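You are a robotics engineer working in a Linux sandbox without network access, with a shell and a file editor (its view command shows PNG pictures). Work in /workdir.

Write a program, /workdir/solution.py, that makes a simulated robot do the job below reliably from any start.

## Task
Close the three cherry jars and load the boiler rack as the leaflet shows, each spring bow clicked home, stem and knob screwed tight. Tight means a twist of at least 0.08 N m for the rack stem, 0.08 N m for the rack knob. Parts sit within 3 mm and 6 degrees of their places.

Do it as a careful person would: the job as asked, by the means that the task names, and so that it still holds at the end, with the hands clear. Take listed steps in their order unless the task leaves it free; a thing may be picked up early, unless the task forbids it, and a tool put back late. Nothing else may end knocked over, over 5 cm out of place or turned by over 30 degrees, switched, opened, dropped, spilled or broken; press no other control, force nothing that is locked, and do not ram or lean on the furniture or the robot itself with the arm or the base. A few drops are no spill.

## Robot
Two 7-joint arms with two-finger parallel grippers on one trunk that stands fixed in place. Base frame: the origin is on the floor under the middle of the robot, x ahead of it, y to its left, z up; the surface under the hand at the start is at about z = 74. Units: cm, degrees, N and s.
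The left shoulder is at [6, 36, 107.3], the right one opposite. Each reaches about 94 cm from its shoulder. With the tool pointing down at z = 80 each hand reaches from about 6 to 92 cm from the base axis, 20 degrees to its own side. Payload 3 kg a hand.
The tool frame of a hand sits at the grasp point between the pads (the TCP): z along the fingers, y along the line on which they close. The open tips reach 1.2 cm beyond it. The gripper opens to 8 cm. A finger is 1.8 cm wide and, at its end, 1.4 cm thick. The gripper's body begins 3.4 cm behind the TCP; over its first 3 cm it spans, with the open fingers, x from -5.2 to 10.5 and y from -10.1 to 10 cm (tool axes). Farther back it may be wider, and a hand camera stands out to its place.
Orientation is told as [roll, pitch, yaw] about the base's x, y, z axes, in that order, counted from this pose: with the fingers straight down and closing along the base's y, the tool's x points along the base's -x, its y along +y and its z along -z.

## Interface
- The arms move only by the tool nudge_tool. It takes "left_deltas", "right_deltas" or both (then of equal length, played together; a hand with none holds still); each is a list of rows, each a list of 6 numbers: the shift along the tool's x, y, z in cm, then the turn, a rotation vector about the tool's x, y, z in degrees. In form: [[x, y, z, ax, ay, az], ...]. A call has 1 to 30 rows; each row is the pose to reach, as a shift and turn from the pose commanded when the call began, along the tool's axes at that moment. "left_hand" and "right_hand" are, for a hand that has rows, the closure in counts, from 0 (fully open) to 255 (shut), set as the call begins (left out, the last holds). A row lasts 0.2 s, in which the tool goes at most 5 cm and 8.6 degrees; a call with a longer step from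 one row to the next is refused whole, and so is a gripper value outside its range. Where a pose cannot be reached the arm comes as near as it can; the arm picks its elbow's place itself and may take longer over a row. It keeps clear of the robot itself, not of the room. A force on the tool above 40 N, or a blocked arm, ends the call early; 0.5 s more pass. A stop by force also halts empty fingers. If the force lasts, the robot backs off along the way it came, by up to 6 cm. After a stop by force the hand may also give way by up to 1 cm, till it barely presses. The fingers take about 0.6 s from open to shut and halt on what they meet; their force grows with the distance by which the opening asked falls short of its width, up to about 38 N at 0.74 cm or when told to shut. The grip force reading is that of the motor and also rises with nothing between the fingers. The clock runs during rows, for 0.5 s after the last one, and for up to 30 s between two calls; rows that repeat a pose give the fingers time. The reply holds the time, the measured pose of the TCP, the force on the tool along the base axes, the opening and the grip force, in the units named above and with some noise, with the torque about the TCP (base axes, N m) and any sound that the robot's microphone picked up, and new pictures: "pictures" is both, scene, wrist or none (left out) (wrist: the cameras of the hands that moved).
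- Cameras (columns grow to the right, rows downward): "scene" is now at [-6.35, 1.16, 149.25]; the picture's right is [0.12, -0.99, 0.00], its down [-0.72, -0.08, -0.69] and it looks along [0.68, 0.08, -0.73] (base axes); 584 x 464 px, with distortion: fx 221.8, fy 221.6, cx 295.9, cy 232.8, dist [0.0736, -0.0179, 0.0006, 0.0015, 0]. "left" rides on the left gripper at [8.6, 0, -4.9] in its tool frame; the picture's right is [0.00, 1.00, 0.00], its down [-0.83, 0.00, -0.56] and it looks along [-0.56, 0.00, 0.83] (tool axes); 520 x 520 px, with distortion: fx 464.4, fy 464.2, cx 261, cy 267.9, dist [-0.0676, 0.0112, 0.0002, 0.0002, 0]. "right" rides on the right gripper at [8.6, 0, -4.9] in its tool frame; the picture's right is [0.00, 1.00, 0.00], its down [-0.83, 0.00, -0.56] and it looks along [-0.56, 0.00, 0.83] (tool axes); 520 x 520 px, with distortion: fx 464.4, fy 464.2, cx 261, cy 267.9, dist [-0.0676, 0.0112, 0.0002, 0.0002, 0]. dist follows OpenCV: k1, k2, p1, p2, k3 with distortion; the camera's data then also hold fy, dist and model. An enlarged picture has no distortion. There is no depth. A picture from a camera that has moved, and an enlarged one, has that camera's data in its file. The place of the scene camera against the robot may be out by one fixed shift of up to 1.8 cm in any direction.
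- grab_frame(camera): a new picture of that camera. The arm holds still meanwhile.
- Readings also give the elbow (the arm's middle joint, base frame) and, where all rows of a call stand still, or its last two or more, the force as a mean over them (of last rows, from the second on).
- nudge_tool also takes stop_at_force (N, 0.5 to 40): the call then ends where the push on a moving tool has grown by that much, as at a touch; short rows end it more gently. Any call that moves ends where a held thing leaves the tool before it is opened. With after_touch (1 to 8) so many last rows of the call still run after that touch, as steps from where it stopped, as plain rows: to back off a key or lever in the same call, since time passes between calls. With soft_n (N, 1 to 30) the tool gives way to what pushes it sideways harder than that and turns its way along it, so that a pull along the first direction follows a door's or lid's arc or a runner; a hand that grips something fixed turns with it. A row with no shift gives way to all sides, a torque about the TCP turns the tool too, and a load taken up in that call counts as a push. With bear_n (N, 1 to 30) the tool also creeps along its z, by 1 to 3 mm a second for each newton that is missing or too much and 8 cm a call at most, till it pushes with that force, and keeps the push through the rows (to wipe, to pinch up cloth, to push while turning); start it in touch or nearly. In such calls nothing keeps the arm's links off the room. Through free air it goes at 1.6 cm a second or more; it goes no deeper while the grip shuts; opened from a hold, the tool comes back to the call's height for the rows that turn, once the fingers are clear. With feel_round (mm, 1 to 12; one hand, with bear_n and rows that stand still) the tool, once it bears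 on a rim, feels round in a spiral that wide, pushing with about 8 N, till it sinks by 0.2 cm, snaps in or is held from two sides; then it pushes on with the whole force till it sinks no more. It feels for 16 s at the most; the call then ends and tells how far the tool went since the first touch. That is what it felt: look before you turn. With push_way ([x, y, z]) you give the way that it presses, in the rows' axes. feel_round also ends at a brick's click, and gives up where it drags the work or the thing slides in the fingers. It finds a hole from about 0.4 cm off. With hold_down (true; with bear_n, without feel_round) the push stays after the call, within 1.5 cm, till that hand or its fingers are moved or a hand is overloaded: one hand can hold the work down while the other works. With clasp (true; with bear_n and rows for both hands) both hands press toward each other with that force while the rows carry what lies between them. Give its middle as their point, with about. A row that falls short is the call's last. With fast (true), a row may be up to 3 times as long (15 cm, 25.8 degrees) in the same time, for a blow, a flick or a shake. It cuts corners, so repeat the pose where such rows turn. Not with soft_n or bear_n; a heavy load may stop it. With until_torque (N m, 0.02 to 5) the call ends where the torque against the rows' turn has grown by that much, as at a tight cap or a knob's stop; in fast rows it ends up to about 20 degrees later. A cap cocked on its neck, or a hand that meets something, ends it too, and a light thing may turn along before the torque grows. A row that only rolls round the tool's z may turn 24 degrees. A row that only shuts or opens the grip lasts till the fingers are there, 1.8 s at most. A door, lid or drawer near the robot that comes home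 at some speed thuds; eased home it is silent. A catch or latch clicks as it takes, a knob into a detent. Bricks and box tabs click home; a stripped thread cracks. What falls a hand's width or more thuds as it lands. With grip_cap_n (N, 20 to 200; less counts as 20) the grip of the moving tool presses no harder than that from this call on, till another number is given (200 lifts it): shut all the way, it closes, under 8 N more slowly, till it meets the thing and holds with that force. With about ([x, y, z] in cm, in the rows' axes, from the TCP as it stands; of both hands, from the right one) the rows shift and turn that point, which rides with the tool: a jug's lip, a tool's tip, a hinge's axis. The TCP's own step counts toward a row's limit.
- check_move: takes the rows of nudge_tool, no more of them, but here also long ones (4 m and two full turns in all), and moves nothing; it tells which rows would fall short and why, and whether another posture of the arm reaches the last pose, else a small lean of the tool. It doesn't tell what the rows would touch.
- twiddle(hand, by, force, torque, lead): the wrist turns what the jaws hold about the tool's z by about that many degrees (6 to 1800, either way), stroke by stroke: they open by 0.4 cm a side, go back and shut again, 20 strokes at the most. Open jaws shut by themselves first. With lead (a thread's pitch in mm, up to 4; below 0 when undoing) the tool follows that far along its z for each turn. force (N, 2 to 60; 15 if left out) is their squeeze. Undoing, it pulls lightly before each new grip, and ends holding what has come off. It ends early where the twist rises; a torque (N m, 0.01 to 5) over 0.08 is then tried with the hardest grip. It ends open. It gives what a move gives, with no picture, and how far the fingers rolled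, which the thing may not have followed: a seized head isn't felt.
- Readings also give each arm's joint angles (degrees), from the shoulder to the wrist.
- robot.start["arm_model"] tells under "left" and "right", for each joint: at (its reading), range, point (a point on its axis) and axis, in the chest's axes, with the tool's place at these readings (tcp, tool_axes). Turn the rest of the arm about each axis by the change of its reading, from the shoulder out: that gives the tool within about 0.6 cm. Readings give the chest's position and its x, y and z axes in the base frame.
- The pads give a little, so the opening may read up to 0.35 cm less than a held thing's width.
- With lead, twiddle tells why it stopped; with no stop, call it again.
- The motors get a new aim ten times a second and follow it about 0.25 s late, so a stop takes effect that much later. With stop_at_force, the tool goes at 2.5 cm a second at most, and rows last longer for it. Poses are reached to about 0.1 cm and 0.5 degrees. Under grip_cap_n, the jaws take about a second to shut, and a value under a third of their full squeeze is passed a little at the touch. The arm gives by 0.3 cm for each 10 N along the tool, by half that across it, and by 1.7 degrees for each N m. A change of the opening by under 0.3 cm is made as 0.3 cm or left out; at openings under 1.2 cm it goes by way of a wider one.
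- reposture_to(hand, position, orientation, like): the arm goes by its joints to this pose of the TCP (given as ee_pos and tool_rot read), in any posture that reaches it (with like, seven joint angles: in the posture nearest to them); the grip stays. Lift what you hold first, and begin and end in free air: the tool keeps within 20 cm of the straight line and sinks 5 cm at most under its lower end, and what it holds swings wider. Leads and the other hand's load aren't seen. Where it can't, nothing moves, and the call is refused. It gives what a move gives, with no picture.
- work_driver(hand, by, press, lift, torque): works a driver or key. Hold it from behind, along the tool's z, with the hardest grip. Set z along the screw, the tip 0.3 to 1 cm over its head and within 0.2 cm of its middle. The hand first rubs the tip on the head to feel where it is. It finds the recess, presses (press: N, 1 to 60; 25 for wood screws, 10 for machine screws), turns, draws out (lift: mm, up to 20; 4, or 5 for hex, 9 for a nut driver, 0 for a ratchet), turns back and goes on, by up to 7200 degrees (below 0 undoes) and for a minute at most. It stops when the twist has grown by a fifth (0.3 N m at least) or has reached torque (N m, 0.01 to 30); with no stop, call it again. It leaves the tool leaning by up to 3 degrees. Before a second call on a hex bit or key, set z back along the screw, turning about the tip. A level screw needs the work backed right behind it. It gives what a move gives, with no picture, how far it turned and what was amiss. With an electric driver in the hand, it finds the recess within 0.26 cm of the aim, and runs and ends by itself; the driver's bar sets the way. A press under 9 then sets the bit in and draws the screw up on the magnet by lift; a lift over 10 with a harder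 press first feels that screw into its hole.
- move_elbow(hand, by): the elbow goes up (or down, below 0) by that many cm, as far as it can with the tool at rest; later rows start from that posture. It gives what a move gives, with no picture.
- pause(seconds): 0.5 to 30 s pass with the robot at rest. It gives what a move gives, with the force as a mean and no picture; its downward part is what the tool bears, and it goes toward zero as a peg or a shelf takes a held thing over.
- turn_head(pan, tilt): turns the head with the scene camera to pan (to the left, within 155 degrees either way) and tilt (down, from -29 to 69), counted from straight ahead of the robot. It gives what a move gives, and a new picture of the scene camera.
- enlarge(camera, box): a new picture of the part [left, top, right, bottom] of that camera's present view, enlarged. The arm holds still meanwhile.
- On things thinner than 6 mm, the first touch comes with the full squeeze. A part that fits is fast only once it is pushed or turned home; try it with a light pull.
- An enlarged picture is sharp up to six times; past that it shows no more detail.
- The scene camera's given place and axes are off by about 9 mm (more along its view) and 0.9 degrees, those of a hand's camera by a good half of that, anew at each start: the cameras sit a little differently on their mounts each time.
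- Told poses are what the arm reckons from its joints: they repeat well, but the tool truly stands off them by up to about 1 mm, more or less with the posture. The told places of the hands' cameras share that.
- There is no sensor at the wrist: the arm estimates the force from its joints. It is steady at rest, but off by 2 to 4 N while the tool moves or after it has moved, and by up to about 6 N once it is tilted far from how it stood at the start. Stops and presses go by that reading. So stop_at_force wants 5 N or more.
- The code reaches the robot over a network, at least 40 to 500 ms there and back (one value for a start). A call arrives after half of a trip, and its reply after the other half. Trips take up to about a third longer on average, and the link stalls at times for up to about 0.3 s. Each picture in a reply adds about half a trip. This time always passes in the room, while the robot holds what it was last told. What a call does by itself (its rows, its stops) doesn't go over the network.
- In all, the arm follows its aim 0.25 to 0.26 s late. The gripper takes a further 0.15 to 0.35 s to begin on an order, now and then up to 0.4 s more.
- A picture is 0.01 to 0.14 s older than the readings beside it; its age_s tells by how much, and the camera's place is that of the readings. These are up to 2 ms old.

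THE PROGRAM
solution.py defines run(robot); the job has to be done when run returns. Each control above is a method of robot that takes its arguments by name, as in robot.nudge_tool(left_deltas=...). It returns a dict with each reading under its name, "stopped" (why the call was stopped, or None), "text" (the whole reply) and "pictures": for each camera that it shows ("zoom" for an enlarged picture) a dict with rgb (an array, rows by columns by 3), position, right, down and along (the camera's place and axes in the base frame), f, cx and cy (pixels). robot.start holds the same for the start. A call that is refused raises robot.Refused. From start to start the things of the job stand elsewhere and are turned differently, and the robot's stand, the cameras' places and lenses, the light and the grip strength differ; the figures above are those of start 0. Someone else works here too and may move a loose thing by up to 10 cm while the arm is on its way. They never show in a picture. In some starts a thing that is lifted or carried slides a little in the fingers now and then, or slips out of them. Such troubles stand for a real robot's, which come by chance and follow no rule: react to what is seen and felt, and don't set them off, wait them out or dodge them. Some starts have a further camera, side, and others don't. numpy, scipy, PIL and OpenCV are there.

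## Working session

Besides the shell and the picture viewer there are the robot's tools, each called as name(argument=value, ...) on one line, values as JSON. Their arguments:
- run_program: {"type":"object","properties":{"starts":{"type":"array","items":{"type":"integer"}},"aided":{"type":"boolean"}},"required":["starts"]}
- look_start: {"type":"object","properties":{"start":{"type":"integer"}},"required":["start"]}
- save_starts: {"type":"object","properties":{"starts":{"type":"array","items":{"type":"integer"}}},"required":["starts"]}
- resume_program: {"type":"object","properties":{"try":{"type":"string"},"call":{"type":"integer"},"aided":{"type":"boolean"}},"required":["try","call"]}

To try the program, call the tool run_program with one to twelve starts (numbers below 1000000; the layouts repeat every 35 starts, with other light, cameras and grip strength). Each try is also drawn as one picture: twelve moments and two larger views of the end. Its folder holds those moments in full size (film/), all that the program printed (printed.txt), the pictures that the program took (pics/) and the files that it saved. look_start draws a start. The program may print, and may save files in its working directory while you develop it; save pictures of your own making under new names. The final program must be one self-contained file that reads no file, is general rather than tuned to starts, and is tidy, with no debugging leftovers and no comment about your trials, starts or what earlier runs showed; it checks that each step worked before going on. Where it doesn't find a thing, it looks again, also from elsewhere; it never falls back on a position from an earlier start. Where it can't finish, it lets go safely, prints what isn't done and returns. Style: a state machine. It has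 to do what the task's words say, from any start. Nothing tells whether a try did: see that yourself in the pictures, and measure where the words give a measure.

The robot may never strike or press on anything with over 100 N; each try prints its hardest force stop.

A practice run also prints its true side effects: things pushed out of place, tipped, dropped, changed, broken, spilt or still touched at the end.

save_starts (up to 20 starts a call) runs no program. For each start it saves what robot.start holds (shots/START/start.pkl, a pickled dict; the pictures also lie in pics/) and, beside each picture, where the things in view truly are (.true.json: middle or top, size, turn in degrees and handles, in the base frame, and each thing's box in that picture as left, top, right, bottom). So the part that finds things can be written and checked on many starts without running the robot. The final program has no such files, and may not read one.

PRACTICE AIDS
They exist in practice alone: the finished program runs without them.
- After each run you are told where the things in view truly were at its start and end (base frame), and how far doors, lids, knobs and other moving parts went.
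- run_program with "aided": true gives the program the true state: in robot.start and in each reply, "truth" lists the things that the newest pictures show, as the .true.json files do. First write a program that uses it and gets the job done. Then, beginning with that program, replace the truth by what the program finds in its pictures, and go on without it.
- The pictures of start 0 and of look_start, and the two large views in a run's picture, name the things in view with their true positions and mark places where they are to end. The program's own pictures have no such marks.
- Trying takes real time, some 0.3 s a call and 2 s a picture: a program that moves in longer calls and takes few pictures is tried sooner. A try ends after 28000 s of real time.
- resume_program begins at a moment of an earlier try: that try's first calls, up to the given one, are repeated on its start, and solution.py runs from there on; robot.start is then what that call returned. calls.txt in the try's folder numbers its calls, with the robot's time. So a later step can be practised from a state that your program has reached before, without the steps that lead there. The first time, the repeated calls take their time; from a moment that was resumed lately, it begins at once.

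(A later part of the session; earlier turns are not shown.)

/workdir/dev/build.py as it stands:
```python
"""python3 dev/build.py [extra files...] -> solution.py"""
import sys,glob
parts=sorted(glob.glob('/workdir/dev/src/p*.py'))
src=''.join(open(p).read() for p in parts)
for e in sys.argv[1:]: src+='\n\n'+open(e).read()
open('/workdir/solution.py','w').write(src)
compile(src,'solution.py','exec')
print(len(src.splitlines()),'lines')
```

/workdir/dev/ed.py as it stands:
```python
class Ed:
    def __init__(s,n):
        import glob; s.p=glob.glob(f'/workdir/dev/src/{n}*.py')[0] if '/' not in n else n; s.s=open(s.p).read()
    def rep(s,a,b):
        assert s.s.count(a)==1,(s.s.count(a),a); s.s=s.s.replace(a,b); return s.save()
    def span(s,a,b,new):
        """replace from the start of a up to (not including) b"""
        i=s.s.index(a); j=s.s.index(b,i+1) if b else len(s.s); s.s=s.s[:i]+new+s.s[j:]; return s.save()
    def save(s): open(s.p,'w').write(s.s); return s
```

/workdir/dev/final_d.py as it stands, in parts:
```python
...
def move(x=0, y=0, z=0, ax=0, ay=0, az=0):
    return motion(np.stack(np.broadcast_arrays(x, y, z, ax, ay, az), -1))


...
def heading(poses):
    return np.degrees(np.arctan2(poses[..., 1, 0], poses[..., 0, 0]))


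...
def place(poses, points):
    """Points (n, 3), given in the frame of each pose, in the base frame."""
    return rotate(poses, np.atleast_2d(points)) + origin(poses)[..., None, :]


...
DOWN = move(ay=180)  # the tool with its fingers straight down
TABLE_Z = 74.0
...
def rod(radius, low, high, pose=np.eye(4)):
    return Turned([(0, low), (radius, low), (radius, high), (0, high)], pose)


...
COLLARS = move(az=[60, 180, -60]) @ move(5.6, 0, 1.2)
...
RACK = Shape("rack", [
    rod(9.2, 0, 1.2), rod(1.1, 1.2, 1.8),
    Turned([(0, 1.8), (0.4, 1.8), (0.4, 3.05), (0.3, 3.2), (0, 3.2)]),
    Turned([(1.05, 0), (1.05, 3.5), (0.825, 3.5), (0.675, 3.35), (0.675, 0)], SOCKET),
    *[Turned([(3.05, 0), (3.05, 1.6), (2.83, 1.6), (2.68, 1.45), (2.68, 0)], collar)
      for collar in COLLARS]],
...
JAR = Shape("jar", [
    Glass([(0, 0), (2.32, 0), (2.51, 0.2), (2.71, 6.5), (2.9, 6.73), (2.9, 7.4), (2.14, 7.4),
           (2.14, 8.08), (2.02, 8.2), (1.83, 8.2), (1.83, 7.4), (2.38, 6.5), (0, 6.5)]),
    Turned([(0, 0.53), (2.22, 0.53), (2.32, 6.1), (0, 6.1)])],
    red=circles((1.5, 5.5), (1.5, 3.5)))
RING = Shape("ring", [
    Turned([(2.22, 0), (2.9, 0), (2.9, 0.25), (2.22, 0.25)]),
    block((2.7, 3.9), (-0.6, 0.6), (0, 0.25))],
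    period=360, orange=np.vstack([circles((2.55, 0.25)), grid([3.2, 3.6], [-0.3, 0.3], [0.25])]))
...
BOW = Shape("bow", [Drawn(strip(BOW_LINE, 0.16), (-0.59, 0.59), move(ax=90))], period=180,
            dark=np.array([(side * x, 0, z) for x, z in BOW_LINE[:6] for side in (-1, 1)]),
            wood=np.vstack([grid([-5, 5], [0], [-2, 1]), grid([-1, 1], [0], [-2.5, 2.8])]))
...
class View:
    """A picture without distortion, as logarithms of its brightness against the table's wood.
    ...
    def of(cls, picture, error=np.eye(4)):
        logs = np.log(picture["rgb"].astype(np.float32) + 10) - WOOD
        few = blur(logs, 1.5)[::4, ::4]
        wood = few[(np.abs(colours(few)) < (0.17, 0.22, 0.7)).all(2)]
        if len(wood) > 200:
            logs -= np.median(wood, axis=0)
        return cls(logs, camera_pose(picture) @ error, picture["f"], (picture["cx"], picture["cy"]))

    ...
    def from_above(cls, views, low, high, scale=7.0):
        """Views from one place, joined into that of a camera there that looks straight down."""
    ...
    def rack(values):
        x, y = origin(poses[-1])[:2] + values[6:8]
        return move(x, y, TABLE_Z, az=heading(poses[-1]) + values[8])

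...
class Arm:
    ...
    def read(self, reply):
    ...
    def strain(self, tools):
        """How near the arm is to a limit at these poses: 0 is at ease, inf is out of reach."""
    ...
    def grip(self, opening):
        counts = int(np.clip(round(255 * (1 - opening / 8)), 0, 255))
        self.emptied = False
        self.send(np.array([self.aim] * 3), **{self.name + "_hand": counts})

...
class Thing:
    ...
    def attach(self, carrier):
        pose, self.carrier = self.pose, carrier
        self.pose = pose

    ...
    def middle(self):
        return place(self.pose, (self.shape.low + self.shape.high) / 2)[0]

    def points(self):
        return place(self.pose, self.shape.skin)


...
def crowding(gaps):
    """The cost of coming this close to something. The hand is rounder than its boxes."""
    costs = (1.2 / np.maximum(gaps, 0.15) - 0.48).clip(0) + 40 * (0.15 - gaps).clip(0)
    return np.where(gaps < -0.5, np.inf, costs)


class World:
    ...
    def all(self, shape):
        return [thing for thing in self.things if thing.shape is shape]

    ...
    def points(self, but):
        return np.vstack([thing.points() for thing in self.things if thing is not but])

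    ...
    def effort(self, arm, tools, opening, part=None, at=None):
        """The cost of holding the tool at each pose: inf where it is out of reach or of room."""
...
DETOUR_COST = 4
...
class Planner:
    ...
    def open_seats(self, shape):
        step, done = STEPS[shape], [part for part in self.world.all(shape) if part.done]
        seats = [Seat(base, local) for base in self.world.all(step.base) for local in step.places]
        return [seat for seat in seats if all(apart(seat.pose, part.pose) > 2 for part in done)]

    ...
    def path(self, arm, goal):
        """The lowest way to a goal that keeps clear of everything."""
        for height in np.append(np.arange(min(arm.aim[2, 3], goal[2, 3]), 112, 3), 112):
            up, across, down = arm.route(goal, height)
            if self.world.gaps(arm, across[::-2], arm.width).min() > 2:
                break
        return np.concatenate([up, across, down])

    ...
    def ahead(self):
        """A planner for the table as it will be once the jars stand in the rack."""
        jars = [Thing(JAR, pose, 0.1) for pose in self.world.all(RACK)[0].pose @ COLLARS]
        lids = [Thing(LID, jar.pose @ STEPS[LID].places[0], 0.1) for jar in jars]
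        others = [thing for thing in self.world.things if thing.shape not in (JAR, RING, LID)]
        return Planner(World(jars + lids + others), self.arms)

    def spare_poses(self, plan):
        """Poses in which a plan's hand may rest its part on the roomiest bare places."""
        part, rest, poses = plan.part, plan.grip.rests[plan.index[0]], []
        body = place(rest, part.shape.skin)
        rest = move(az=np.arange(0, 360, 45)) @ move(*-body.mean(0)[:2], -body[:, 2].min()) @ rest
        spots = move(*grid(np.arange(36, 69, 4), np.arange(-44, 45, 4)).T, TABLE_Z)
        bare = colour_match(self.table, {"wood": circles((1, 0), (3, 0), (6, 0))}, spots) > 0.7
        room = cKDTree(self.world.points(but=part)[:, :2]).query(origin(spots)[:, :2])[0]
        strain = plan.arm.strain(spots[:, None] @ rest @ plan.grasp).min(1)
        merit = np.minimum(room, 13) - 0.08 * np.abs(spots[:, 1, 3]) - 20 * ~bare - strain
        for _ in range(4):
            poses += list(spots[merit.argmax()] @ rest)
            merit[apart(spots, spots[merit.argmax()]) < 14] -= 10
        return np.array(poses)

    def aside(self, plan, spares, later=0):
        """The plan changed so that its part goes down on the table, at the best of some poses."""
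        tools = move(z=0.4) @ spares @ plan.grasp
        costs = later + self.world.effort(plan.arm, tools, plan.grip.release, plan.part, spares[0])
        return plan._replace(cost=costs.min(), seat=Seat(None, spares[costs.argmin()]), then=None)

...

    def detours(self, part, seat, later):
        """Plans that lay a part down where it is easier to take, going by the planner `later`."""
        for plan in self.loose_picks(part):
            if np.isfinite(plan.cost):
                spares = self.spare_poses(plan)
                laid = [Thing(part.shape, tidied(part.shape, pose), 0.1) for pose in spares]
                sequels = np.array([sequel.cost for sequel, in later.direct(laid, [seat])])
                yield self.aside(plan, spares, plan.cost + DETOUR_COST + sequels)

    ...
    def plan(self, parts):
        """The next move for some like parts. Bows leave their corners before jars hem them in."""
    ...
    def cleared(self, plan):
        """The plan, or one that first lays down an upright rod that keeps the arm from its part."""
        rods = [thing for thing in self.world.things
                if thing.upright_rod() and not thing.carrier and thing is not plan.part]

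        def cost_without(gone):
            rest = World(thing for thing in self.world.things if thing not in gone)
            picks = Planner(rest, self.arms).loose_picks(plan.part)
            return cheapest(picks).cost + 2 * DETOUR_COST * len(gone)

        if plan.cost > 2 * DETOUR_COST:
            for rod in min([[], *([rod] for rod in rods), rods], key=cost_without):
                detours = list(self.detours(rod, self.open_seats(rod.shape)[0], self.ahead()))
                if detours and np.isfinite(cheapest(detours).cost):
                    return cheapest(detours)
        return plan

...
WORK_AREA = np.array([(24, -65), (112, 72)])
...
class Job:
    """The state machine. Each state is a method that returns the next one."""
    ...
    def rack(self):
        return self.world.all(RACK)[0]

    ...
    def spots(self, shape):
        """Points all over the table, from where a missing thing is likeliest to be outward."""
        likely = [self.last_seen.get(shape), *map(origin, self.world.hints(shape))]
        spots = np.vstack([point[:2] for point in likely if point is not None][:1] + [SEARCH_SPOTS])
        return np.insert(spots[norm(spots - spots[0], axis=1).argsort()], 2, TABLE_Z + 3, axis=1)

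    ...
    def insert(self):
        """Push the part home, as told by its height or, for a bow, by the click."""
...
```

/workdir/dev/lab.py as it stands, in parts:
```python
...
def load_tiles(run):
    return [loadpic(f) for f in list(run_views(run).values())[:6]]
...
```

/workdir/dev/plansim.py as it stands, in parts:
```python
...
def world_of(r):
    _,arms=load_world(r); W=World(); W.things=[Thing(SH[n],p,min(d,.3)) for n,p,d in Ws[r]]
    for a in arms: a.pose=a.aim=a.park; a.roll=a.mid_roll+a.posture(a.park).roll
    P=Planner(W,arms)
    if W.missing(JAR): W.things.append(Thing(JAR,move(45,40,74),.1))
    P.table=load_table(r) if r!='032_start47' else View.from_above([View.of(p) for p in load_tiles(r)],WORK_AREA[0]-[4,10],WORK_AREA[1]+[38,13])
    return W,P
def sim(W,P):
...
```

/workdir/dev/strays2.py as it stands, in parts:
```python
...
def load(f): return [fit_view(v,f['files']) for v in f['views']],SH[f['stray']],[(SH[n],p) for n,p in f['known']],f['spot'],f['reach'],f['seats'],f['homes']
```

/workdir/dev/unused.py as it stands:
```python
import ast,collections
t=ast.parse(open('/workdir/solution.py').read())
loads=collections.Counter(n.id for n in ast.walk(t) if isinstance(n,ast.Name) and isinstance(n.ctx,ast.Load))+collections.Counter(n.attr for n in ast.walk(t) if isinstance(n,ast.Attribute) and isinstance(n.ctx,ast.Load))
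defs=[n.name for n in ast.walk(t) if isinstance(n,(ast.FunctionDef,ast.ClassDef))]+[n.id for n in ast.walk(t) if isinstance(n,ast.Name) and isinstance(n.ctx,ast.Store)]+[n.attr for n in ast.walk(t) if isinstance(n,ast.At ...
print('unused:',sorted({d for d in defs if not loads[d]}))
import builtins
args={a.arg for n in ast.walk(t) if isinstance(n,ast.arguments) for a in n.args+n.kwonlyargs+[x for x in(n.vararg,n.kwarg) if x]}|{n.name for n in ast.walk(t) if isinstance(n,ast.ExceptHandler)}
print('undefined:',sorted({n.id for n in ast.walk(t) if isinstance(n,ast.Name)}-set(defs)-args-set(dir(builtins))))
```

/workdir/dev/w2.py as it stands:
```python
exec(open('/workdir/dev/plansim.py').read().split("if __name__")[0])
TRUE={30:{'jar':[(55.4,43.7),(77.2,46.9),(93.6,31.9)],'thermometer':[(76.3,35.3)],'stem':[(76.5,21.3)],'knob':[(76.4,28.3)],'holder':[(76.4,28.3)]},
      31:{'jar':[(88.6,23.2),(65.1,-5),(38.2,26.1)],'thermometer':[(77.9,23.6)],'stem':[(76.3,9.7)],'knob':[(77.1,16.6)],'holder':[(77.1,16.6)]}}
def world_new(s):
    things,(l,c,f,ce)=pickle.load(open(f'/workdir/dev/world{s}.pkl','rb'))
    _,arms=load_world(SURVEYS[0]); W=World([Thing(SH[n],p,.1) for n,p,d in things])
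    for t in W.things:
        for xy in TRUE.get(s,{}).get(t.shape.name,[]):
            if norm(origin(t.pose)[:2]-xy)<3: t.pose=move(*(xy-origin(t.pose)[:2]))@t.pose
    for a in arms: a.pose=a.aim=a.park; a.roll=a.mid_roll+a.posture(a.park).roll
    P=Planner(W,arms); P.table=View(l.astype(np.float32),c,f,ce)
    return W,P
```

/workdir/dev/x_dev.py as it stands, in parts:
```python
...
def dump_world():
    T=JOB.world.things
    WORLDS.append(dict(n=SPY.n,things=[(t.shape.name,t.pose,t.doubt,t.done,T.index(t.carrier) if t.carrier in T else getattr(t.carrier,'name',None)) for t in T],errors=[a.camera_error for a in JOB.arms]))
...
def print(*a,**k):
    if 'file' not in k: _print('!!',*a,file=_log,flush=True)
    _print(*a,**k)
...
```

```bash
cd /workdir; python3 - <<'E'
import sys; sys.path.insert(0,'/workdir/dev')
from ed import Ed
Ed('p5').rep('''        merit = np.minimum(room, 13) - 0.08 * np.abs(spots[:, 1, 3]) - 20 * ~bare - strain
''','''        plumb = spots[:, None] @ move(z=1.5, az=[0, 180]) @ DOWN  # as it will be taken up again
        awkward = np.min([arm.strain(plumb) for arm in self.arms], axis=(0, 2)) > 0.7
        merit = (np.minimum(room, 13) - 0.08 * np.abs(spots[:, 1, 3]) - strain
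                 - 20 * ~bare - 6 * awkward)
''').rep('''        costs = later + self.world.effort(plan.arm, tools, plan.grip.release, plan.part, spares[0])
''','''        room = cKDTree(self.world.points(but=plan.part)).query(place(spares, plan.part.shape.skin))
        costs = (self.world.effort(plan.arm, tools, plan.grip.release, plan.part, spares[0])
                 + crowding(room[0].min(1) - 1) + later)
''').rep('''    def detours(self, part, seat, later):
        """Plans that lay a part down where it is easier to take, going by the planner `later`."""
''','''    def detours(self, part, seat, later, worst=np.inf):
        """Plans that lay a part down where it is easier to take, going by the planner `later`.

        The way on from there counts for `worst` at the most.
        """
''').rep('''plan.cost + DETOUR_COST + sequels)''','''plan.cost + DETOUR_COST + sequels.clip(0, worst))''').rep(
'''                detours = list(self.detours(rod, self.open_seats(rod.shape)[0], self.ahead()))
''','''                seat = self.open_seats(rod.shape)[0]
                detours = list(self.detours(rod, seat, self.ahead(), worst=2 * DETOUR_COST))
''')
E
cat > /tmp/r30b.py <<'E'
exec(open('/workdir/dev/w2.py').read())
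def near(W,sh,xy): return min(W.all(sh),key=lambda t:norm(t.middle()[:2]-xy))
def case(lay,bows,far,jars,table=None):
    W,P=world_new(lay); rack=W.all(RACK)[0]
    if table: P.table=View.from_above([View.of(p) for p in load_tiles(table)],WORK_AREA[0]-[4,10],WORK_AREA[1]+[38,13])
    jar=near(W,JAR,far)
    for j,pose in zip([j for j in W.all(JAR) if j is not jar],jars):
        j.pose=(rack.pose@COLLARS)[pose]; j.attach(rack); j.done=True
    for xy,to,yaw in bows:
        b=near(W,BOW,xy); b.pose=move(*to,az=yaw-heading(b.pose))@move(*-b.middle()[:2])@b.pose
    return W,P
if sys.argv[1]=='a':
    print(sim(*case(30,(((82.1,.3),(39.7,23.7),138),((88.7,-29),(39.7,-23.6),42)),(93.6,31.9),(0,1),'044_start377120')),flush=True)
    print(sim(*case(30,(((82.1,.3),(36,16),138),((88.7,-29),(36,-20),42)),(93.6,31.9),(1,2),'044_start377120')),flush=True)
    print(sim(*world_new(30)),flush=True)
else:
    print(sim(*world_new(31)),flush=True)
    print(sim(*case(30,(((82.1,.3),(44,16),138),((88.7,-29),(40,-12),42)),(93.6,31.9),(0,2))),flush=True)
    print(sim(*world_new(27)),flush=True)
E
(timeout 500 python3 /tmp/r30b.py a > /tmp/b1.txt 2>&1 &  timeout 500 python3 /tmp/r30b.py b > /tmp/b2.txt 2>&1; wait); cat /tmp/b1.txt /tmp/b2.txt
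```

```text
[tL>36,13]9/45 [jL>44,12]9/36 rL4 rL4 rL4/10  (58s)
[tL>47,27]9/45 [jL>64,28]10/36 rL4 rL4 rL4/10  (49s)
[bL>40,-12]7/7 [bR>43,23]7/6 [tL>36,13]9/45 [jL>64,28]10/36 rL4 rR4 rL5/10  (61s)
[tL>35,15]9/45 jL4/24 rL4/10 rR5/10 rR8/10  (63s)
[bR>43,23]5 [tL>36,12]9/45 [jL>64,28]9/36 rL4 rL4 rL4/10  (53s)
[bR>68,-44]7/18 [bR>40,32]6 rL4 rL4  (51s)
```

```bash
cd /workdir; python3 dev/unused.py; python3 dev/build.py; awk 'length>100' solution.py | wc -l; python3 -c "import solution; print('ok')"; cp solution.py dev/final_e.py
cat > /tmp/allsim.py <<'E'
exec(open('/workdir/dev/w2.py').read())
for s in (25,26,28,29,32): print(s,sim(*world_new(s)).replace(' rL4','').replace(' rR4',''),flush=True)
for r in SURVEYS: print(r[-2:],sim(*world_of(r)).replace(' rL4','').replace(' rR4',''),flush=True)
E
nohup nice -n 19 python3 /tmp/allsim.py > /tmp/allsim.txt 2>&1 &
```

```text
unused: ['_']
undefined: []
2236 lines
0
ok
```

run_program(starts=[377155,780648,894574,167035,421323,145355,667652,276949])

```text
start 377155: the program ran to its end; ended at 1976 s after 649 calls; force stops 0; side effects: none; picture: runs/045_start377155/film.png
truly, at the start (base frame, cm): boiler rack middle [58.8, 7.4, 76.3], turned -153.0 degrees; cherry jar middle [55.4, 43.7, 78.1], turned -74.0 degrees; rubber ring middle [58.2, -12.6, 76.5], turned 171.0 degrees; glass lid middle [67.0, -14.0, 77.0], turned -99.0 degrees; cherry jar middle [77.2, 46.9, 78.1], turned 118.0 degrees; rubber ring middle [56.9, -21.0, 76.5], turned 171.0 degrees; glass lid middle [65.7, -22.4, 77.0], turned -99.0 degrees; cherry jar middle [93.6, 31.9, 78.1], turned -157.0 degrees; rubber ring middle [55.6, -29.4, 76.5], turned 171.0 degrees; glass lid middle [64.4, -30.8, 77.0], turned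 -99.0 degrees; boiler thermometer middle [76.3, 35.3, 84.2], turned -89.0 degrees; spring bow middle [88.7, -29.0, 74.6], turned -9.0 degrees; spring bow middle [74.8, -42.8, 74.6], turned 119.0 degrees; spring bow middle [82.1, 0.3, 74.6], turned 158.0 degrees; rack stem middle [76.5, 21.3, 83.1], turned -89.0 degrees; rack knob middle [76.4, 28.3, 78.1], turned -89.0 degrees
truly, at the end (base frame, cm): boiler rack middle [58.7, 7.5, 76.3], turned -153.0 degrees; cherry jar middle [62.0, 12.1, 79.3], turned -69.0 degrees; rubber ring middle [61.6, 2.0, 82.7], turned -64.0 degrees; glass lid middle [61.9, 12.1, 83.4], turned -176.0 degrees; cherry jar middle [61.4, 2.5, 79.3], turned 62.0 degrees; rubber ring middle [52.8, 7.9, 82.7], turned 177.0 degrees; glass lid middle [53.4, 7.8, 83.4], turned 100.0 degrees; cherry jar middle [53.3, 7.8, 79.3], turned -72.0 degrees; rubber ring middle [62.2, 12.5, 82.7], turned 57.0 degrees; glass lid middle [61.4, 2.5, 83.4], turned 166.0 degrees; boiler thermometer middle [54.8, 1.4, 83.4], turned -155.0 degrees; spring bow middle [62.0, 12.1, 83.3], turned 146.0 degrees; spring bow middle [61.4, 2.4, 83.3], turned 27.0 degrees; spring bow middle [53.3, 7.8, 83.3], turned 87.0 degrees; rack stem middle [58.7, 7.5, 82.9], turned -167.0 degrees; rack knob middle [58.7, 7.5, 90.9], turned 171.0 degrees
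grasp: stopped in row 6 (right hand): the held thing left the tool; the commanded pose is now the measured one
grasp: stopped in row 6 (left hand): the held thing left the tool; the commanded pose is now the measured one
The jars are closed, the rack is loaded.

start 780648: the program ran to its end; ended at 1322 s after 452 calls; force stops 0; side effects: none; picture: runs/045_start780648/film.png
truly, at the start (base frame, cm): boiler rack middle [54.8, 2.7, 76.3], turned -39.0 degrees; cherry jar middle [48.7, 25.8, 78.1], turned 56.0 degrees; rubber ring middle [49.0, -20.2, 76.5], turned -168.0 degrees; glass lid middle [57.8, -18.4, 77.0], turned -78.0 degrees; cherry jar middle [65.1, 20.7, 78.1], turned -6.0 degrees; rubber ring middle [50.8, -28.5, 76.5], turned -168.0 degrees; glass lid middle [59.5, -26.7, 77.0], turned -78.0 degrees; cherry jar middle [64.1, 34.7, 78.1], turned -30.0 degrees; rubber ring middle [52.6, -36.9, 76.5], turned -168.0 degrees; glass lid middle [61.3, -35.0, 77.0], turned -78.0 degrees; boiler thermometer middle [82.3, 35.1, 84.2], turned -111.0 degrees; spring bow middle [72.1, -25.2, 74.6], turned 96.0 degrees; spring bow middle [73.0, -40.7, 74.6], turned 44.0 degrees; spring bow middle [86.3, -29.5, 74.6], turned 80.0 degrees; rack stem middle [77.1, 22.0, 83.1], turned -111.0 degrees; rack knob middle [79.7, 28.6, 78.1], turned -111.0 degrees
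truly, at the end (base frame, cm): boiler rack middle [54.8, 2.8, 76.3], turned -39.0 degrees; cherry jar middle [49.3, 3.8, 79.3], turned -125.0 degrees; rubber ring middle [58.8, 7.5, 82.7], turned 51.0 degrees; glass lid middle [56.8, -2.5, 83.4], turned -110.0 degrees; cherry jar middle [58.5, 7.1, 79.3], turned -75.0 degrees; rubber ring middle [57.0, -3.0, 82.7], turned -69.0 degrees; glass lid middle [58.5, 7.1, 83.4], turned 168.0 degrees; cherry jar middle [56.9, -2.5, 79.3], turned 179.0 degrees; rubber ring middle [48.9, 3.8, 82.7], turned 170.0 degrees; glass lid middle [49.3, 3.8, 83.4], turned 91.0 degrees; boiler thermometer middle [62.0, 1.6, 83.4], turned 100.0 degrees; spring bow middle [49.3, 3.8, 83.3], turned -99.0 degrees; spring bow middle [56.9, -2.5, 83.3], turned 21.0 degrees; spring bow middle [58.5, 7.1, 83.3], turned -39.0 degrees; rack stem middle [54.8, 2.8, 82.9], turned 173.0 degrees; rack knob middle [54.8, 2.8, 90.9], turned 102.0 degrees
The jars are closed, the rack is loaded.

start 894574: the program ran to its end; ended at 1400 s after 479 calls; force stops 0; side effects: none; picture: runs/045_start894574/film.png
truly, at the start (base frame, cm): boiler rack middle [60.7, 6.4, 76.3], turned 78.0 degrees; cherry jar middle [57.8, 25.1, 78.1], turned 174.0 degrees; rubber ring middle [64.2, -14.1, 76.5], turned -176.0 degrees; glass lid middle [73.1, -13.5, 77.0], turned -86.0 degrees; cherry jar middle [53.3, 35.5, 78.1], turned -120.0 degrees; rubber ring middle [64.8, -22.6, 76.5], turned -176.0 degrees; glass lid middle [73.7, -21.9, 77.0], turned -86.0 degrees; cherry jar middle [68.8, 37.7, 78.1], turned -131.0 degrees; rubber ring middle [65.4, -31.1, 76.5], turned -176.0 degrees; glass lid middle [74.3, -30.4, 77.0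], turned -86.0 degrees; boiler thermometer middle [87.9, 35.5, 84.2], turned -108.0 degrees; spring bow middle [54.0, -16.7, 74.6], turned 86.0 degrees; spring bow middle [79.2, -3.1, 74.6], turned -168.0 degrees; spring bow middle [78.6, 10.1, 74.6], turned 57.0 degrees; rack stem middle [83.5, 22.2, 83.1], turned -108.0 degrees; rack knob middle [85.7, 28.9, 78.1], turned -108.0 degrees
truly, at the end (base frame, cm): boiler rack middle [60.6, 6.5, 76.3], turned 78.0 degrees; cherry jar middle [64.5, 10.6, 79.3], turned 27.0 degrees; rubber ring middle [62.7, 0.7, 82.7], turned -74.0 degrees; glass lid middle [64.6, 10.6, 83.4], turned -23.0 degrees; cherry jar middle [55.2, 7.8, 79.3], turned -125.0 degrees; rubber ring middle [64.9, 10.9, 82.7], turned 48.0 degrees; glass lid middle [55.2, 7.7, 83.4], turned 19.0 degrees; cherry jar middle [62.5, 1.2, 79.3], turned -174.0 degrees; rubber ring middle [54.8, 7.8, 82.7], turned 168.0 degrees; glass lid middle [62.5, 1.2, 83.4], turned -57.0 degrees; boiler thermometer middle [58.5, 13.4, 83.4], turned -174.0 degrees; spring bow middle [55.2, 7.8, 83.3], turned -102.0 degrees; spring bow middle [64.5, 10.6, 83.3], turned 138.0 degrees; spring bow middle [62.5, 1.2, 83.3], turned -162.0 degrees; rack stem middle [60.6, 6.5, 82.9], turned 112.0 degrees; rack knob middle [60.6, 6.5, 90.9], turned -95.0 degrees
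The jars are closed, the rack is loaded.

start 167035: the program ran to its end; ended at 1594 s after 529 calls; force stops 0; side effects: none; picture: runs/045_start167035/film.png
truly, at the start (base frame, cm): boiler rack middle [60.1, 5.5, 76.3], turned 11.0 degrees; cherry jar middle [75.6, 30.1, 78.1], turned 113.0 degrees; rubber ring middle [51.7, -11.8, 76.5], turned 179.0 degrees; glass lid middle [60.6, -12.0, 77.0], turned -91.0 degrees; cherry jar middle [77.5, 20.5, 78.1], turned -13.0 degrees; rubber ring middle [51.6, -20.3, 76.5], turned 179.0 degrees; glass lid middle [60.5, -20.5, 77.0], turned -91.0 degrees; cherry jar middle [68.2, 48.8, 78.1], turned 89.0 degrees; rubber ring middle [51.4, -28.8, 76.5], turned 179.0 degrees; glass lid middle [60.3, -29.0, 77.0], turned -91.0 degrees; boiler thermometer middle [63.3, 36.5, 84.2], turned -80.0 degrees; spring bow middle [42.0, -29.7, 74.6], turned 153.0 degrees; spring bow middle [82.8, -29.9, 74.6], turned 159.0 degrees; spring bow middle [77.6, 1.3, 74.6], turned 34.0 degrees; rack stem middle [65.7, 22.8, 83.1], turned -80.0 degrees; rack knob middle [64.5, 29.7, 78.1], turned -80.0 degrees
truly, at the end (base frame, cm): boiler rack middle [60.0, 5.5, 76.3], turned 11.0 degrees; cherry jar middle [55.9, 1.9, 79.3], turned 85.0 degrees; rubber ring middle [65.9, 3.5, 82.7], turned -20.0 degrees; glass lid middle [59.1, 10.9, 83.4], turned -43.0 degrees; cherry jar middle [65.4, 3.7, 79.3], turned -47.0 degrees; rubber ring middle [55.5, 1.6, 82.7], turned -139.0 degrees; glass lid middle [65.4, 3.6, 83.4], turned 115.0 degrees; cherry jar middle [59.1, 10.9, 79.3], turned 108.0 degrees; rubber ring middle [59.1, 11.4, 82.7], turned 101.0 degrees; glass lid middle [55.9, 1.9, 83.4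], turned -111.0 degrees; boiler thermometer middle [65.6, 10.3, 83.4], turned 179.0 degrees; spring bow middle [65.4, 3.7, 83.3], turned 70.0 degrees; spring bow middle [59.1, 10.9, 83.3], turned 11.0 degrees; spring bow middle [55.9, 1.9, 83.3], turned 130.0 degrees; rack stem middle [60.0, 5.5, 82.9], turned -93.0 degrees; rack knob middle [60.0, 5.5, 90.9], turned 173.0 degrees
The jars are closed, the rack is loaded.

start 421323: the program ran to its end; ended at 1456 s after 525 calls; force stops 0; side effects: none; picture: runs/045_start421323/film.png
truly, at the start (base frame, cm): boiler rack middle [48.1, 11.7, 76.3], turned 105.0 degrees; cherry jar middle [56.6, 39.9, 78.1], turned 86.0 degrees; rubber ring middle [44.4, -11.5, 76.5], turned -169.0 degrees; glass lid middle [53.1, -9.9, 77.0], turned -79.0 degrees; cherry jar middle [37.4, 28.4, 78.1], turned -76.0 degrees; rubber ring middle [46.0, -19.9, 76.5], turned -169.0 degrees; glass lid middle [54.7, -18.2, 77.0], turned -79.0 degrees; cherry jar middle [53.4, 57.5, 78.1], turned -64.0 degrees; rubber ring middle [47.6, -28.2, 76.5], turned -169.0 degrees; glass lid middle [56.3, -26.6, 77.0], turned -79.0 degrees; boiler thermometer middle [73.1, 43.8, 84.2], turned -96.0 degrees; spring bow middle [79.6, 4.2, 74.6], turned -60.0 degrees; spring bow middle [69.2, 19.5, 74.6], turned 27.0 degrees; spring bow middle [70.8, -28.2, 74.6], turned -15.0 degrees; rack stem middle [71.6, 29.9, 83.1], turned -96.0 degrees; rack knob middle [72.3, 36.8, 78.1], turned -96.0 degrees
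truly, at the end (base frame, cm): boiler rack middle [48.1, 11.7, 76.3], turned 104.0 degrees; cherry jar middle [49.7, 17.2, 79.3], turned 123.0 degrees; rubber ring middle [49.8, 17.7, 82.7], turned 75.0 degrees; glass lid middle [52.1, 7.6, 83.4], turned -24.0 degrees; cherry jar middle [42.8, 10.4, 79.3], turned 59.0 degrees; rubber ring middle [52.4, 7.3, 82.7], turned -46.0 degrees; glass lid middle [49.7, 17.1, 83.4], turned -170.0 degrees; cherry jar middle [52.1, 7.7, 79.3], turned -102.0 degrees; rubber ring middle [42.3, 10.2, 82.7], turned -165.0 degrees; glass lid middle [42.8, 10.4, 83.4], turned 146.0 degrees; boiler thermometer middle [43.0, 17.0, 83.4], turned 180.0 degrees; spring bow middle [49.7, 17.2, 83.3], turned 164.0 degrees; spring bow middle [42.8, 10.4, 83.3], turned -75.0 degrees; spring bow middle [52.1, 7.7, 83.3], turned 44.0 degrees; rack stem middle [48.1, 11.7, 82.9], turned -150.0 degrees; rack knob middle [48.1, 11.7, 90.9], turned -161.0 degrees
The jars are closed, the rack is loaded.

start 145355: the program ran to its end; ended at 430 s after 188 calls; force stops 0; side effects: none; picture: runs/045_start145355/film.png
truly, at the start (base frame, cm): boiler rack middle [57.9, 3.7, 76.3], turned 179.0 degrees; cherry jar middle [42.1, 38.7, 78.1], turned -177.0 degrees; rubber ring middle [47.9, -14.9, 76.5], turned 175.0 degrees; glass lid middle [56.8, -15.7, 77.0], turned -95.0 degrees; cherry jar middle [41.5, 15.7, 78.1], turned -62.0 degrees; rubber ring middle [47.2, -23.4, 76.5], turned 175.0 degrees; glass lid middle [56.1, -24.1, 77.0], turned -95.0 degrees; cherry jar middle [53.3, 35.5, 78.1], turned -82.0 degrees; rubber ring middle [46.5, -31.9, 76.5], turned 175.0 degrees; glass lid middle [55.4, -32.6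, 77.0], turned -95.0 degrees; boiler thermometer middle [72.4, 37.5, 84.2], turned -119.0 degrees; spring bow middle [71.2, -37.6, 74.6], turned 117.0 degrees; spring bow middle [74.9, -2.1, 74.6], turned -107.0 degrees; spring bow middle [77.6, -26.1, 74.6], turned 42.0 degrees; rack stem middle [65.6, 25.3, 83.1], turned -119.0 degrees; rack knob middle [69.0, 31.4, 78.1], turned -119.0 degrees
truly, at the end (base frame, cm): boiler rack middle [57.9, 3.7, 76.3], turned 179.0 degrees; cherry jar middle [53.1, 6.5, 79.3], turned 144.0 degrees; rubber ring middle [47.9, -14.9, 76.5], turned 175.0 degrees; glass lid middle [56.8, -15.7, 77.0], turned -95.0 degrees; cherry jar middle [58.0, -1.8, 79.3], turned -108.0 degrees; rubber ring middle [47.2, -23.4, 76.5], turned 175.0 degrees; glass lid middle [56.1, -24.1, 77.0], turned -95.0 degrees; cherry jar middle [62.9, 6.5, 79.3], turned -31.0 degrees; rubber ring middle [46.5, -31.9, 76.5], turned 175.0 degrees; glass lid middle [55.4, -32.6, 77.0], turned -95.0 degrees; boiler thermometer middle [72.4, 37.5, 84.2], turned -119.0 degrees; spring bow middle [71.2, -37.6, 74.6], turned 117.0 degrees; spring bow middle [64.4, -44.1, 74.6], turned -93.0 degrees; spring bow middle [77.6, -26.1, 74.6], turned 42.0 degrees; rack stem middle [65.6, 25.3, 83.1], turned -119.0 degrees; rack knob middle [69.0, 31.4, 78.1], turned -119.0 degrees
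locate: the left arm fell short
locate: the left arm fell short
locate: the left arm fell short
recover: the left arm fell short
recover: the left arm fell short
recover: the left arm fell short
recover: the left arm fell short
recover: the left arm fell short
recover: the left arm fell short
recover: the left arm fell short
Not in place: 3 x ring, 3 x lid, 3 x bow, 1 x stem, 1 x knob, 1 x thermometer.

start 667652: the program ran to its end; ended at 1353 s after 489 calls; force stops 0; side effects: none; picture: runs/045_start667652/film.png
truly, at the start (base frame, cm): boiler rack middle [60.2, 0.8, 76.3], turned -84.0 degrees; cherry jar middle [44.8, -1.0, 78.1], turned -99.0 degrees; rubber ring middle [48.2, -16.6, 76.5], turned 170.0 degrees; glass lid middle [57.0, -18.1, 77.0], turned -100.0 degrees; cherry jar middle [54.4, 19.0, 78.1], turned -132.0 degrees; rubber ring middle [46.8, -25.0, 76.5], turned 170.0 degrees; glass lid middle [55.5, -26.5, 77.0], turned -100.0 degrees; cherry jar middle [41.9, 16.1, 78.1], turned -52.0 degrees; rubber ring middle [45.3, -33.3, 76.5], turned 170.0 degrees; glass lid middle [54.1, -34.9, 77.0], turned -100.0 degrees; boiler thermometer middle [66.9, 29.6, 84.2], turned -94.0 degrees; spring bow middle [74.6, -17.3, 74.6], turned 89.0 degrees; spring bow middle [80.8, -32.5, 74.6], turned -175.0 degrees; spring bow middle [41.7, -45.2, 74.6], turned -49.0 degrees; rack stem middle [65.9, 15.7, 83.1], turned -94.0 degrees; rack knob middle [66.4, 22.6, 78.1], turned -94.0 degrees
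truly, at the end (base frame, cm): boiler rack middle [60.1, 0.8, 76.3], turned -84.0 degrees; cherry jar middle [65.8, 1.4, 79.3], turned 102.0 degrees; rubber ring middle [56.8, 5.7, 82.7], turned 125.0 degrees; glass lid middle [58.0, -4.3, 83.4], turned 4.0 degrees; cherry jar middle [58.0, -4.4, 79.3], turned -50.0 degrees; rubber ring middle [66.4, 1.4, 82.7], turned 6.0 degrees; glass lid middle [57.0, 5.4, 83.4], turned 6.0 degrees; cherry jar middle [57.0, 5.3, 79.3], turned 89.0 degrees; rubber ring middle [57.8, -4.8, 82.7], turned -114.0 degrees; glass lid middle [65.9, 1.4, 83.4], turned 42.0 degrees; boiler thermometer middle [64.5, -5.2, 83.4], turned 68.0 degrees; spring bow middle [57.0, 5.3, 83.3], turned 36.0 degrees; spring bow middle [58.0, -4.4, 83.3], turned -24.0 degrees; spring bow middle [65.8, 1.4, 83.3], turned 96.0 degrees; rack stem middle [60.1, 0.8, 82.9], turned -128.0 degrees; rack knob middle [60.1, 0.8, 90.9], turned 147.0 degrees
The jars are closed, the rack is loaded.

start 276949: the program ran to its end; ended at 1517 s after 482 calls; force stops 0; side effects: none; picture: runs/045_start276949/film.png
truly, at the start (base frame, cm): boiler rack middle [68.9, -5.4, 76.3], turned -98.0 degrees; cherry jar middle [52.1, 1.2, 78.1], turned 173.0 degrees; rubber ring middle [53.8, -23.5, 76.5], turned 180.0 degrees; glass lid middle [62.7, -23.5, 77.0], turned -90.0 degrees; cherry jar middle [41.7, -1.5, 78.1], turned 31.0 degrees; rubber ring middle [53.8, -32.0, 76.5], turned 180.0 degrees; glass lid middle [62.7, -32.0, 77.0], turned -90.0 degrees; cherry jar middle [57.0, 14.1, 78.1], turned -164.0 degrees; rubber ring middle [53.8, -40.5, 76.5], turned 180.0 degrees; glass lid middle [62.7, -40.5, 77.0], turned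 -90.0 degrees; boiler thermometer middle [72.7, 27.6, 84.2], turned -82.0 degrees; spring bow middle [44.0, -15.5, 74.6], turned -29.0 degrees; spring bow middle [72.4, -46.1, 74.6], turned -6.0 degrees; spring bow middle [84.9, -22.6, 74.6], turned -160.0 degrees; rack stem middle [74.7, 13.7, 83.1], turned -82.0 degrees; rack knob middle [73.7, 20.7, 78.1], turned -82.0 degrees
truly, at the end (base frame, cm): boiler rack middle [68.9, -5.4, 76.3], turned -98.0 degrees; cherry jar middle [65.6, -9.8, 79.3], turned 90.0 degrees; rubber ring middle [65.3, -10.1, 82.7], turned -128.0 degrees; glass lid middle [67.0, -0.1, 83.4], turned 97.0 degrees; cherry jar middle [66.9, -0.2, 79.3], turned 172.0 degrees; rubber ring middle [66.8, 0.2, 82.7], turned 111.0 degrees; glass lid middle [74.5, -6.1, 83.4], turned -53.0 degrees; cherry jar middle [74.5, -6.2, 79.3], turned 38.0 degrees; rubber ring middle [75.0, -6.2, 82.7], turned -9.0 degrees; glass lid middle [65.6, -9.7, 83.4], turned 180.0 degrees; boiler thermometer middle [71.5, -12.2, 83.4], turned 8.0 degrees; spring bow middle [74.5, -6.2, 83.3], turned 82.0 degrees; spring bow middle [66.9, -0.2, 83.3], turned 22.0 degrees; spring bow middle [65.6, -9.8, 83.3], turned -38.0 degrees; rack stem middle [68.9, -5.4, 82.9], turned -111.0 degrees; rack knob middle [68.9, -5.4, 90.9], turned -170.0 degrees
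The jars are closed, the rack is loaded.
```

View /workdir/runs/045_start145355/film.png

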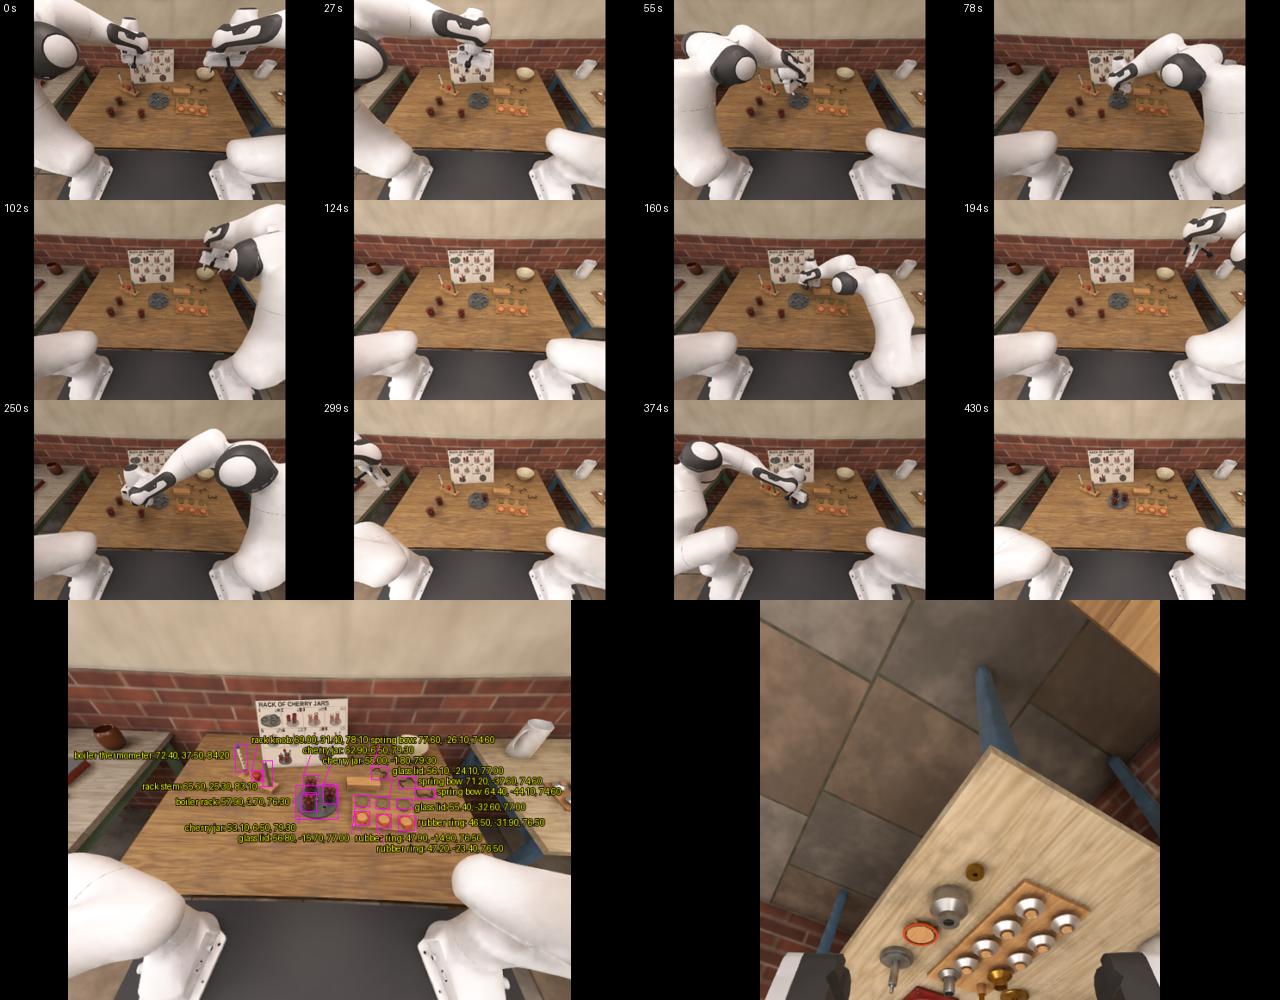

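```bash
cd /workdir; cat /tmp/allsim.txt; tail -52 runs/045_start145355/calls.txt | tr '\n' ';'; ls runs/045_start145355/film; ls runs/045_start145355/pics | tail -8; python3 - <<'E'
import json,glob
for f in sorted(glob.glob('/workdir/runs/045_start145355/pics/*.json'))[-4:]:
    print(f[-16:],json.load(open(f)))
E
```

```text
25 [bR>35,19]7/12/10 rL7  (40s)
26 [bR>56,8]6/10 rL5/20  (76s)
28 [bL>68,4]6 [bR>68,-40]5/10  (99s)
29 [bR>40,16]7 rL5/20 rR5/10 tL5/30  (90s)
32 [bR>36,19]7/7 [bL>40,-11]7  (66s)
35 [bL>36,-11]6  (139s)
36 [bR>68,-36]6/7 [bR>44,23]8/6  (69s)
37 [bR>36,-11]10/36 [bR>67,-3]5 rR8/10  (78s)
38 [bR>63,-43]8/6 [bL>36,-12]6  (87s)
39 rL4 rL5 rR8/20  (78s)
40 [bR>68,-40]8/7 [bR>36,27]9/7  (131s)
41 rL4  (73s)
42 [bR>68,-44]9/14 [bL>35,19]9/18  (95s)
43 rL4 rR5/10 bR4  (57s)
44 [bR>36,27]6 tL4/30  (69s)
45 [bR>67,-40]11/42 jL4/24  (90s)
46 [bR>55,0]7 rR5/10 rR6/10 tL4/30  (87s)
47 rL4 rR5/10 rR5/10 [bR>51,16]8/12  (77s)
48 [bR>68,-40]6/10  (67s)
49 rL4  (50s)
50 [bL>36,-16]5 rL5/10  (49s)
51 [bR>67,-44]9/10  (53s)
52 [bL>35,-23]6 rR5/10 bR5  (56s)
53 [bR>51,23]8/12/10 rR5/10 rR5/10  (36s)
54 [bR>64,-3]5/10 rR5/10  (54s)
137 336.9 s nudge_tool;138 338.0 s nudge_tool;139 338.1 s enlarge;140 342.4 s move_elbow;141 347.5 s nudge_tool;142 348.9 s nudge_tool;143 349.0 s enlarge;144 350.6 s nudge_tool;145 350.7 s enlarge;146 352.6 s nudge_tool;147 353.6 s nudge_tool;148 357.2 s nudge_tool;149 358.9 s nudge_tool;150 361.1 s nudge_tool;151 364.3 s nudge_tool;152 364.4 s enlarge;153 366.1 s nudge_tool;154 368.6 s nudge_tool;155 368.7 s enlarge;156 370.5 s nudge_tool;157 374.3 s nudge_tool;158 376.2 s nudge_tool;159 378.4 s nudge_tool;160 379.6 s nudge_tool;161 379.6 s enlarge;162 384.1 s move_elbow;163 387.2 s nudge_tool;164 388.7 s nudge_tool;165 391.3 s nudge_tool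;166 395.2 s move_elbow;167 396.1 s nudge_tool;168 397.2 s nudge_tool;169 400.0 s nudge_tool;170 403.9 s move_elbow;171 404.8 s nudge_tool;172 405.9 s nudge_tool;173 407.3 s nudge_tool;174 408.4 s nudge_tool;175 409.6 s nudge_tool;176 410.8 s nudge_tool;177 411.9 s nudge_tool;178 413.1 s nudge_tool;179 414.1 s nudge_tool;180 415.2 s nudge_tool;181 416.2 s nudge_tool;182 417.4 s nudge_tool;183 418.6 s nudge_tool;184 419.7 s nudge_tool;185 420.7 s nudge_tool;186 421.6 s move_elbow;187 426.5 s nudge_tool;188 430.0 s nudge_tool;00_0s.png
01_27s.png
02_55s.png
03_78s.png
04_102s.png
05_124s.png
06_160s.png
07_194s.png
08_250s.png
09_299s.png
10_374s.png
11_430s.png
175_zoom.json
175_zoom.png
183_zoom.json
183_zoom.png
186_zoom.json
186_zoom.png
193_zoom.json
193_zoom.png
cs/175_zoom.json {'position': [34.76, 38.67, 91.26], 'right': [0.0024, 1.0, 0.0011], 'down': [0.9252, -0.0026, 0.3793], 'along': [0.3793, 0.0001, -0.9253], 'f': 444.7, 'cx': 261.1, 'cy': 268.2, 'age_s': 0.046}
cs/183_zoom.json {'position': [47.43, 11.12, 93.11], 'right': [0.6241, 0.7814, -0.0009], 'down': [0.7245, -0.5781, 0.3755], 'along': [0.2928, -0.2349, -0.9268], 'f': 444.7, 'cx': 261.1, 'cy': 268.2, 'age_s': 0.042}
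cs/186_zoom.json {'position': [47.28, 11.07, 90.14], 'right': [0.6236, 0.7818, 0.0055], 'down': [0.725, -0.5809, 0.3701], 'along': [0.2926, -0.2268, -0.929], 'f': 444.7, 'cx': 261.1, 'cy': 268.2, 'age_s': 0.026}
cs/193_zoom.json {'position': [47.29, 11.13, 96.13], 'right': [0.6239, 0.7815, 0.0025], 'down': [0.7232, -0.5786, 0.3771], 'along': [0.2961, -0.2335, -0.9262], 'f': 444.7, 'cx': 261.1, 'cy': 268.2, 'age_s': 0.024}
```

```bash
cd /workdir; pkill -f allsim; python3 - <<'E'
import sys; sys.path.insert(0,'/workdir/dev')
from ed import Ed
Ed('p3').rep('''        self.balks = self.balks + 1 if short else 0
''','''        self.balks += short
''').rep("# how many moves in a row have fallen short","# how many moves have fallen short since the arm was last unwound")
Ed('p6').rep('''            if arm.balks > 2:
''','''            if arm.balks > (1 if arm.aim[2, 3] > TABLE_Z + 24 else 3):
''')
E
cat dev/x_dev.py > dev/x_short.py; cat >> dev/x_short.py <<'E'
_choose=Job.choose
def choose(self):
    if any(t.done for t in self.world.all(RING)): dump_world(); return None
    return _choose(self)
Job.choose=choose
E
python3 dev/build.py dev/x_short.py
```

```text
2327 lines
```

run_program(starts=[145355], aided=true)

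```text
start 145355: the program ran to its end; ended at 478 s after 199 calls; force stops 0; side effects: none; picture: runs/046_start145355/film.png
truly, at the start (base frame, cm): boiler rack middle [57.9, 3.7, 76.3], turned 179.0 degrees; cherry jar middle [42.1, 38.7, 78.1], turned -177.0 degrees; rubber ring middle [47.9, -14.9, 76.5], turned 175.0 degrees; glass lid middle [56.8, -15.7, 77.0], turned -95.0 degrees; cherry jar middle [41.5, 15.7, 78.1], turned -62.0 degrees; rubber ring middle [47.2, -23.4, 76.5], turned 175.0 degrees; glass lid middle [56.1, -24.1, 77.0], turned -95.0 degrees; cherry jar middle [53.3, 35.5, 78.1], turned -82.0 degrees; rubber ring middle [46.5, -31.9, 76.5], turned 175.0 degrees; glass lid middle [55.4, -32.6, 77.0], turned -95.0 degrees; boiler thermometer middle [72.4, 37.5, 84.2], turned -119.0 degrees; spring bow middle [71.2, -37.6, 74.6], turned 117.0 degrees; spring bow middle [74.9, -2.1, 74.6], turned -107.0 degrees; spring bow middle [77.6, -26.1, 74.6], turned 42.0 degrees; rack stem middle [65.6, 25.3, 83.1], turned -119.0 degrees; rack knob middle [69.0, 31.4, 78.1], turned -119.0 degrees
truly, at the end (base frame, cm): boiler rack middle [57.9, 3.7, 76.3], turned 179.0 degrees; cherry jar middle [53.1, 6.7, 79.3], turned 145.0 degrees; rubber ring middle [58.0, -2.3, 82.7], turned -91.0 degrees; glass lid middle [56.8, -15.7, 77.0], turned -95.0 degrees; cherry jar middle [58.0, -1.8, 79.3], turned -100.0 degrees; rubber ring middle [47.2, -23.4, 76.5], turned 175.0 degrees; glass lid middle [56.1, -24.1, 77.0], turned -95.0 degrees; cherry jar middle [63.0, 6.4, 79.3], turned -31.0 degrees; rubber ring middle [46.5, -31.9, 76.5], turned 175.0 degrees; glass lid middle [55.4, -32.6, 77.0], turned -95.0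 degrees; boiler thermometer middle [72.4, 37.5, 84.2], turned -119.0 degrees; spring bow middle [71.2, -37.6, 74.6], turned 117.0 degrees; spring bow middle [64.5, -44.1, 74.6], turned -94.0 degrees; spring bow middle [77.6, -26.1, 74.6], turned 42.0 degrees; rack stem middle [65.6, 25.3, 83.1], turned -119.0 degrees; rack knob middle [69.0, 31.4, 78.1], turned -119.0 degrees
locate: the left arm fell short
locate: the left arm fell short
locate: the left arm fell short
locate: the left arm fell short
Not in place: 2 x ring, 3 x lid, 3 x bow, 1 x stem, 1 x knob, 1 x thermometer.
```

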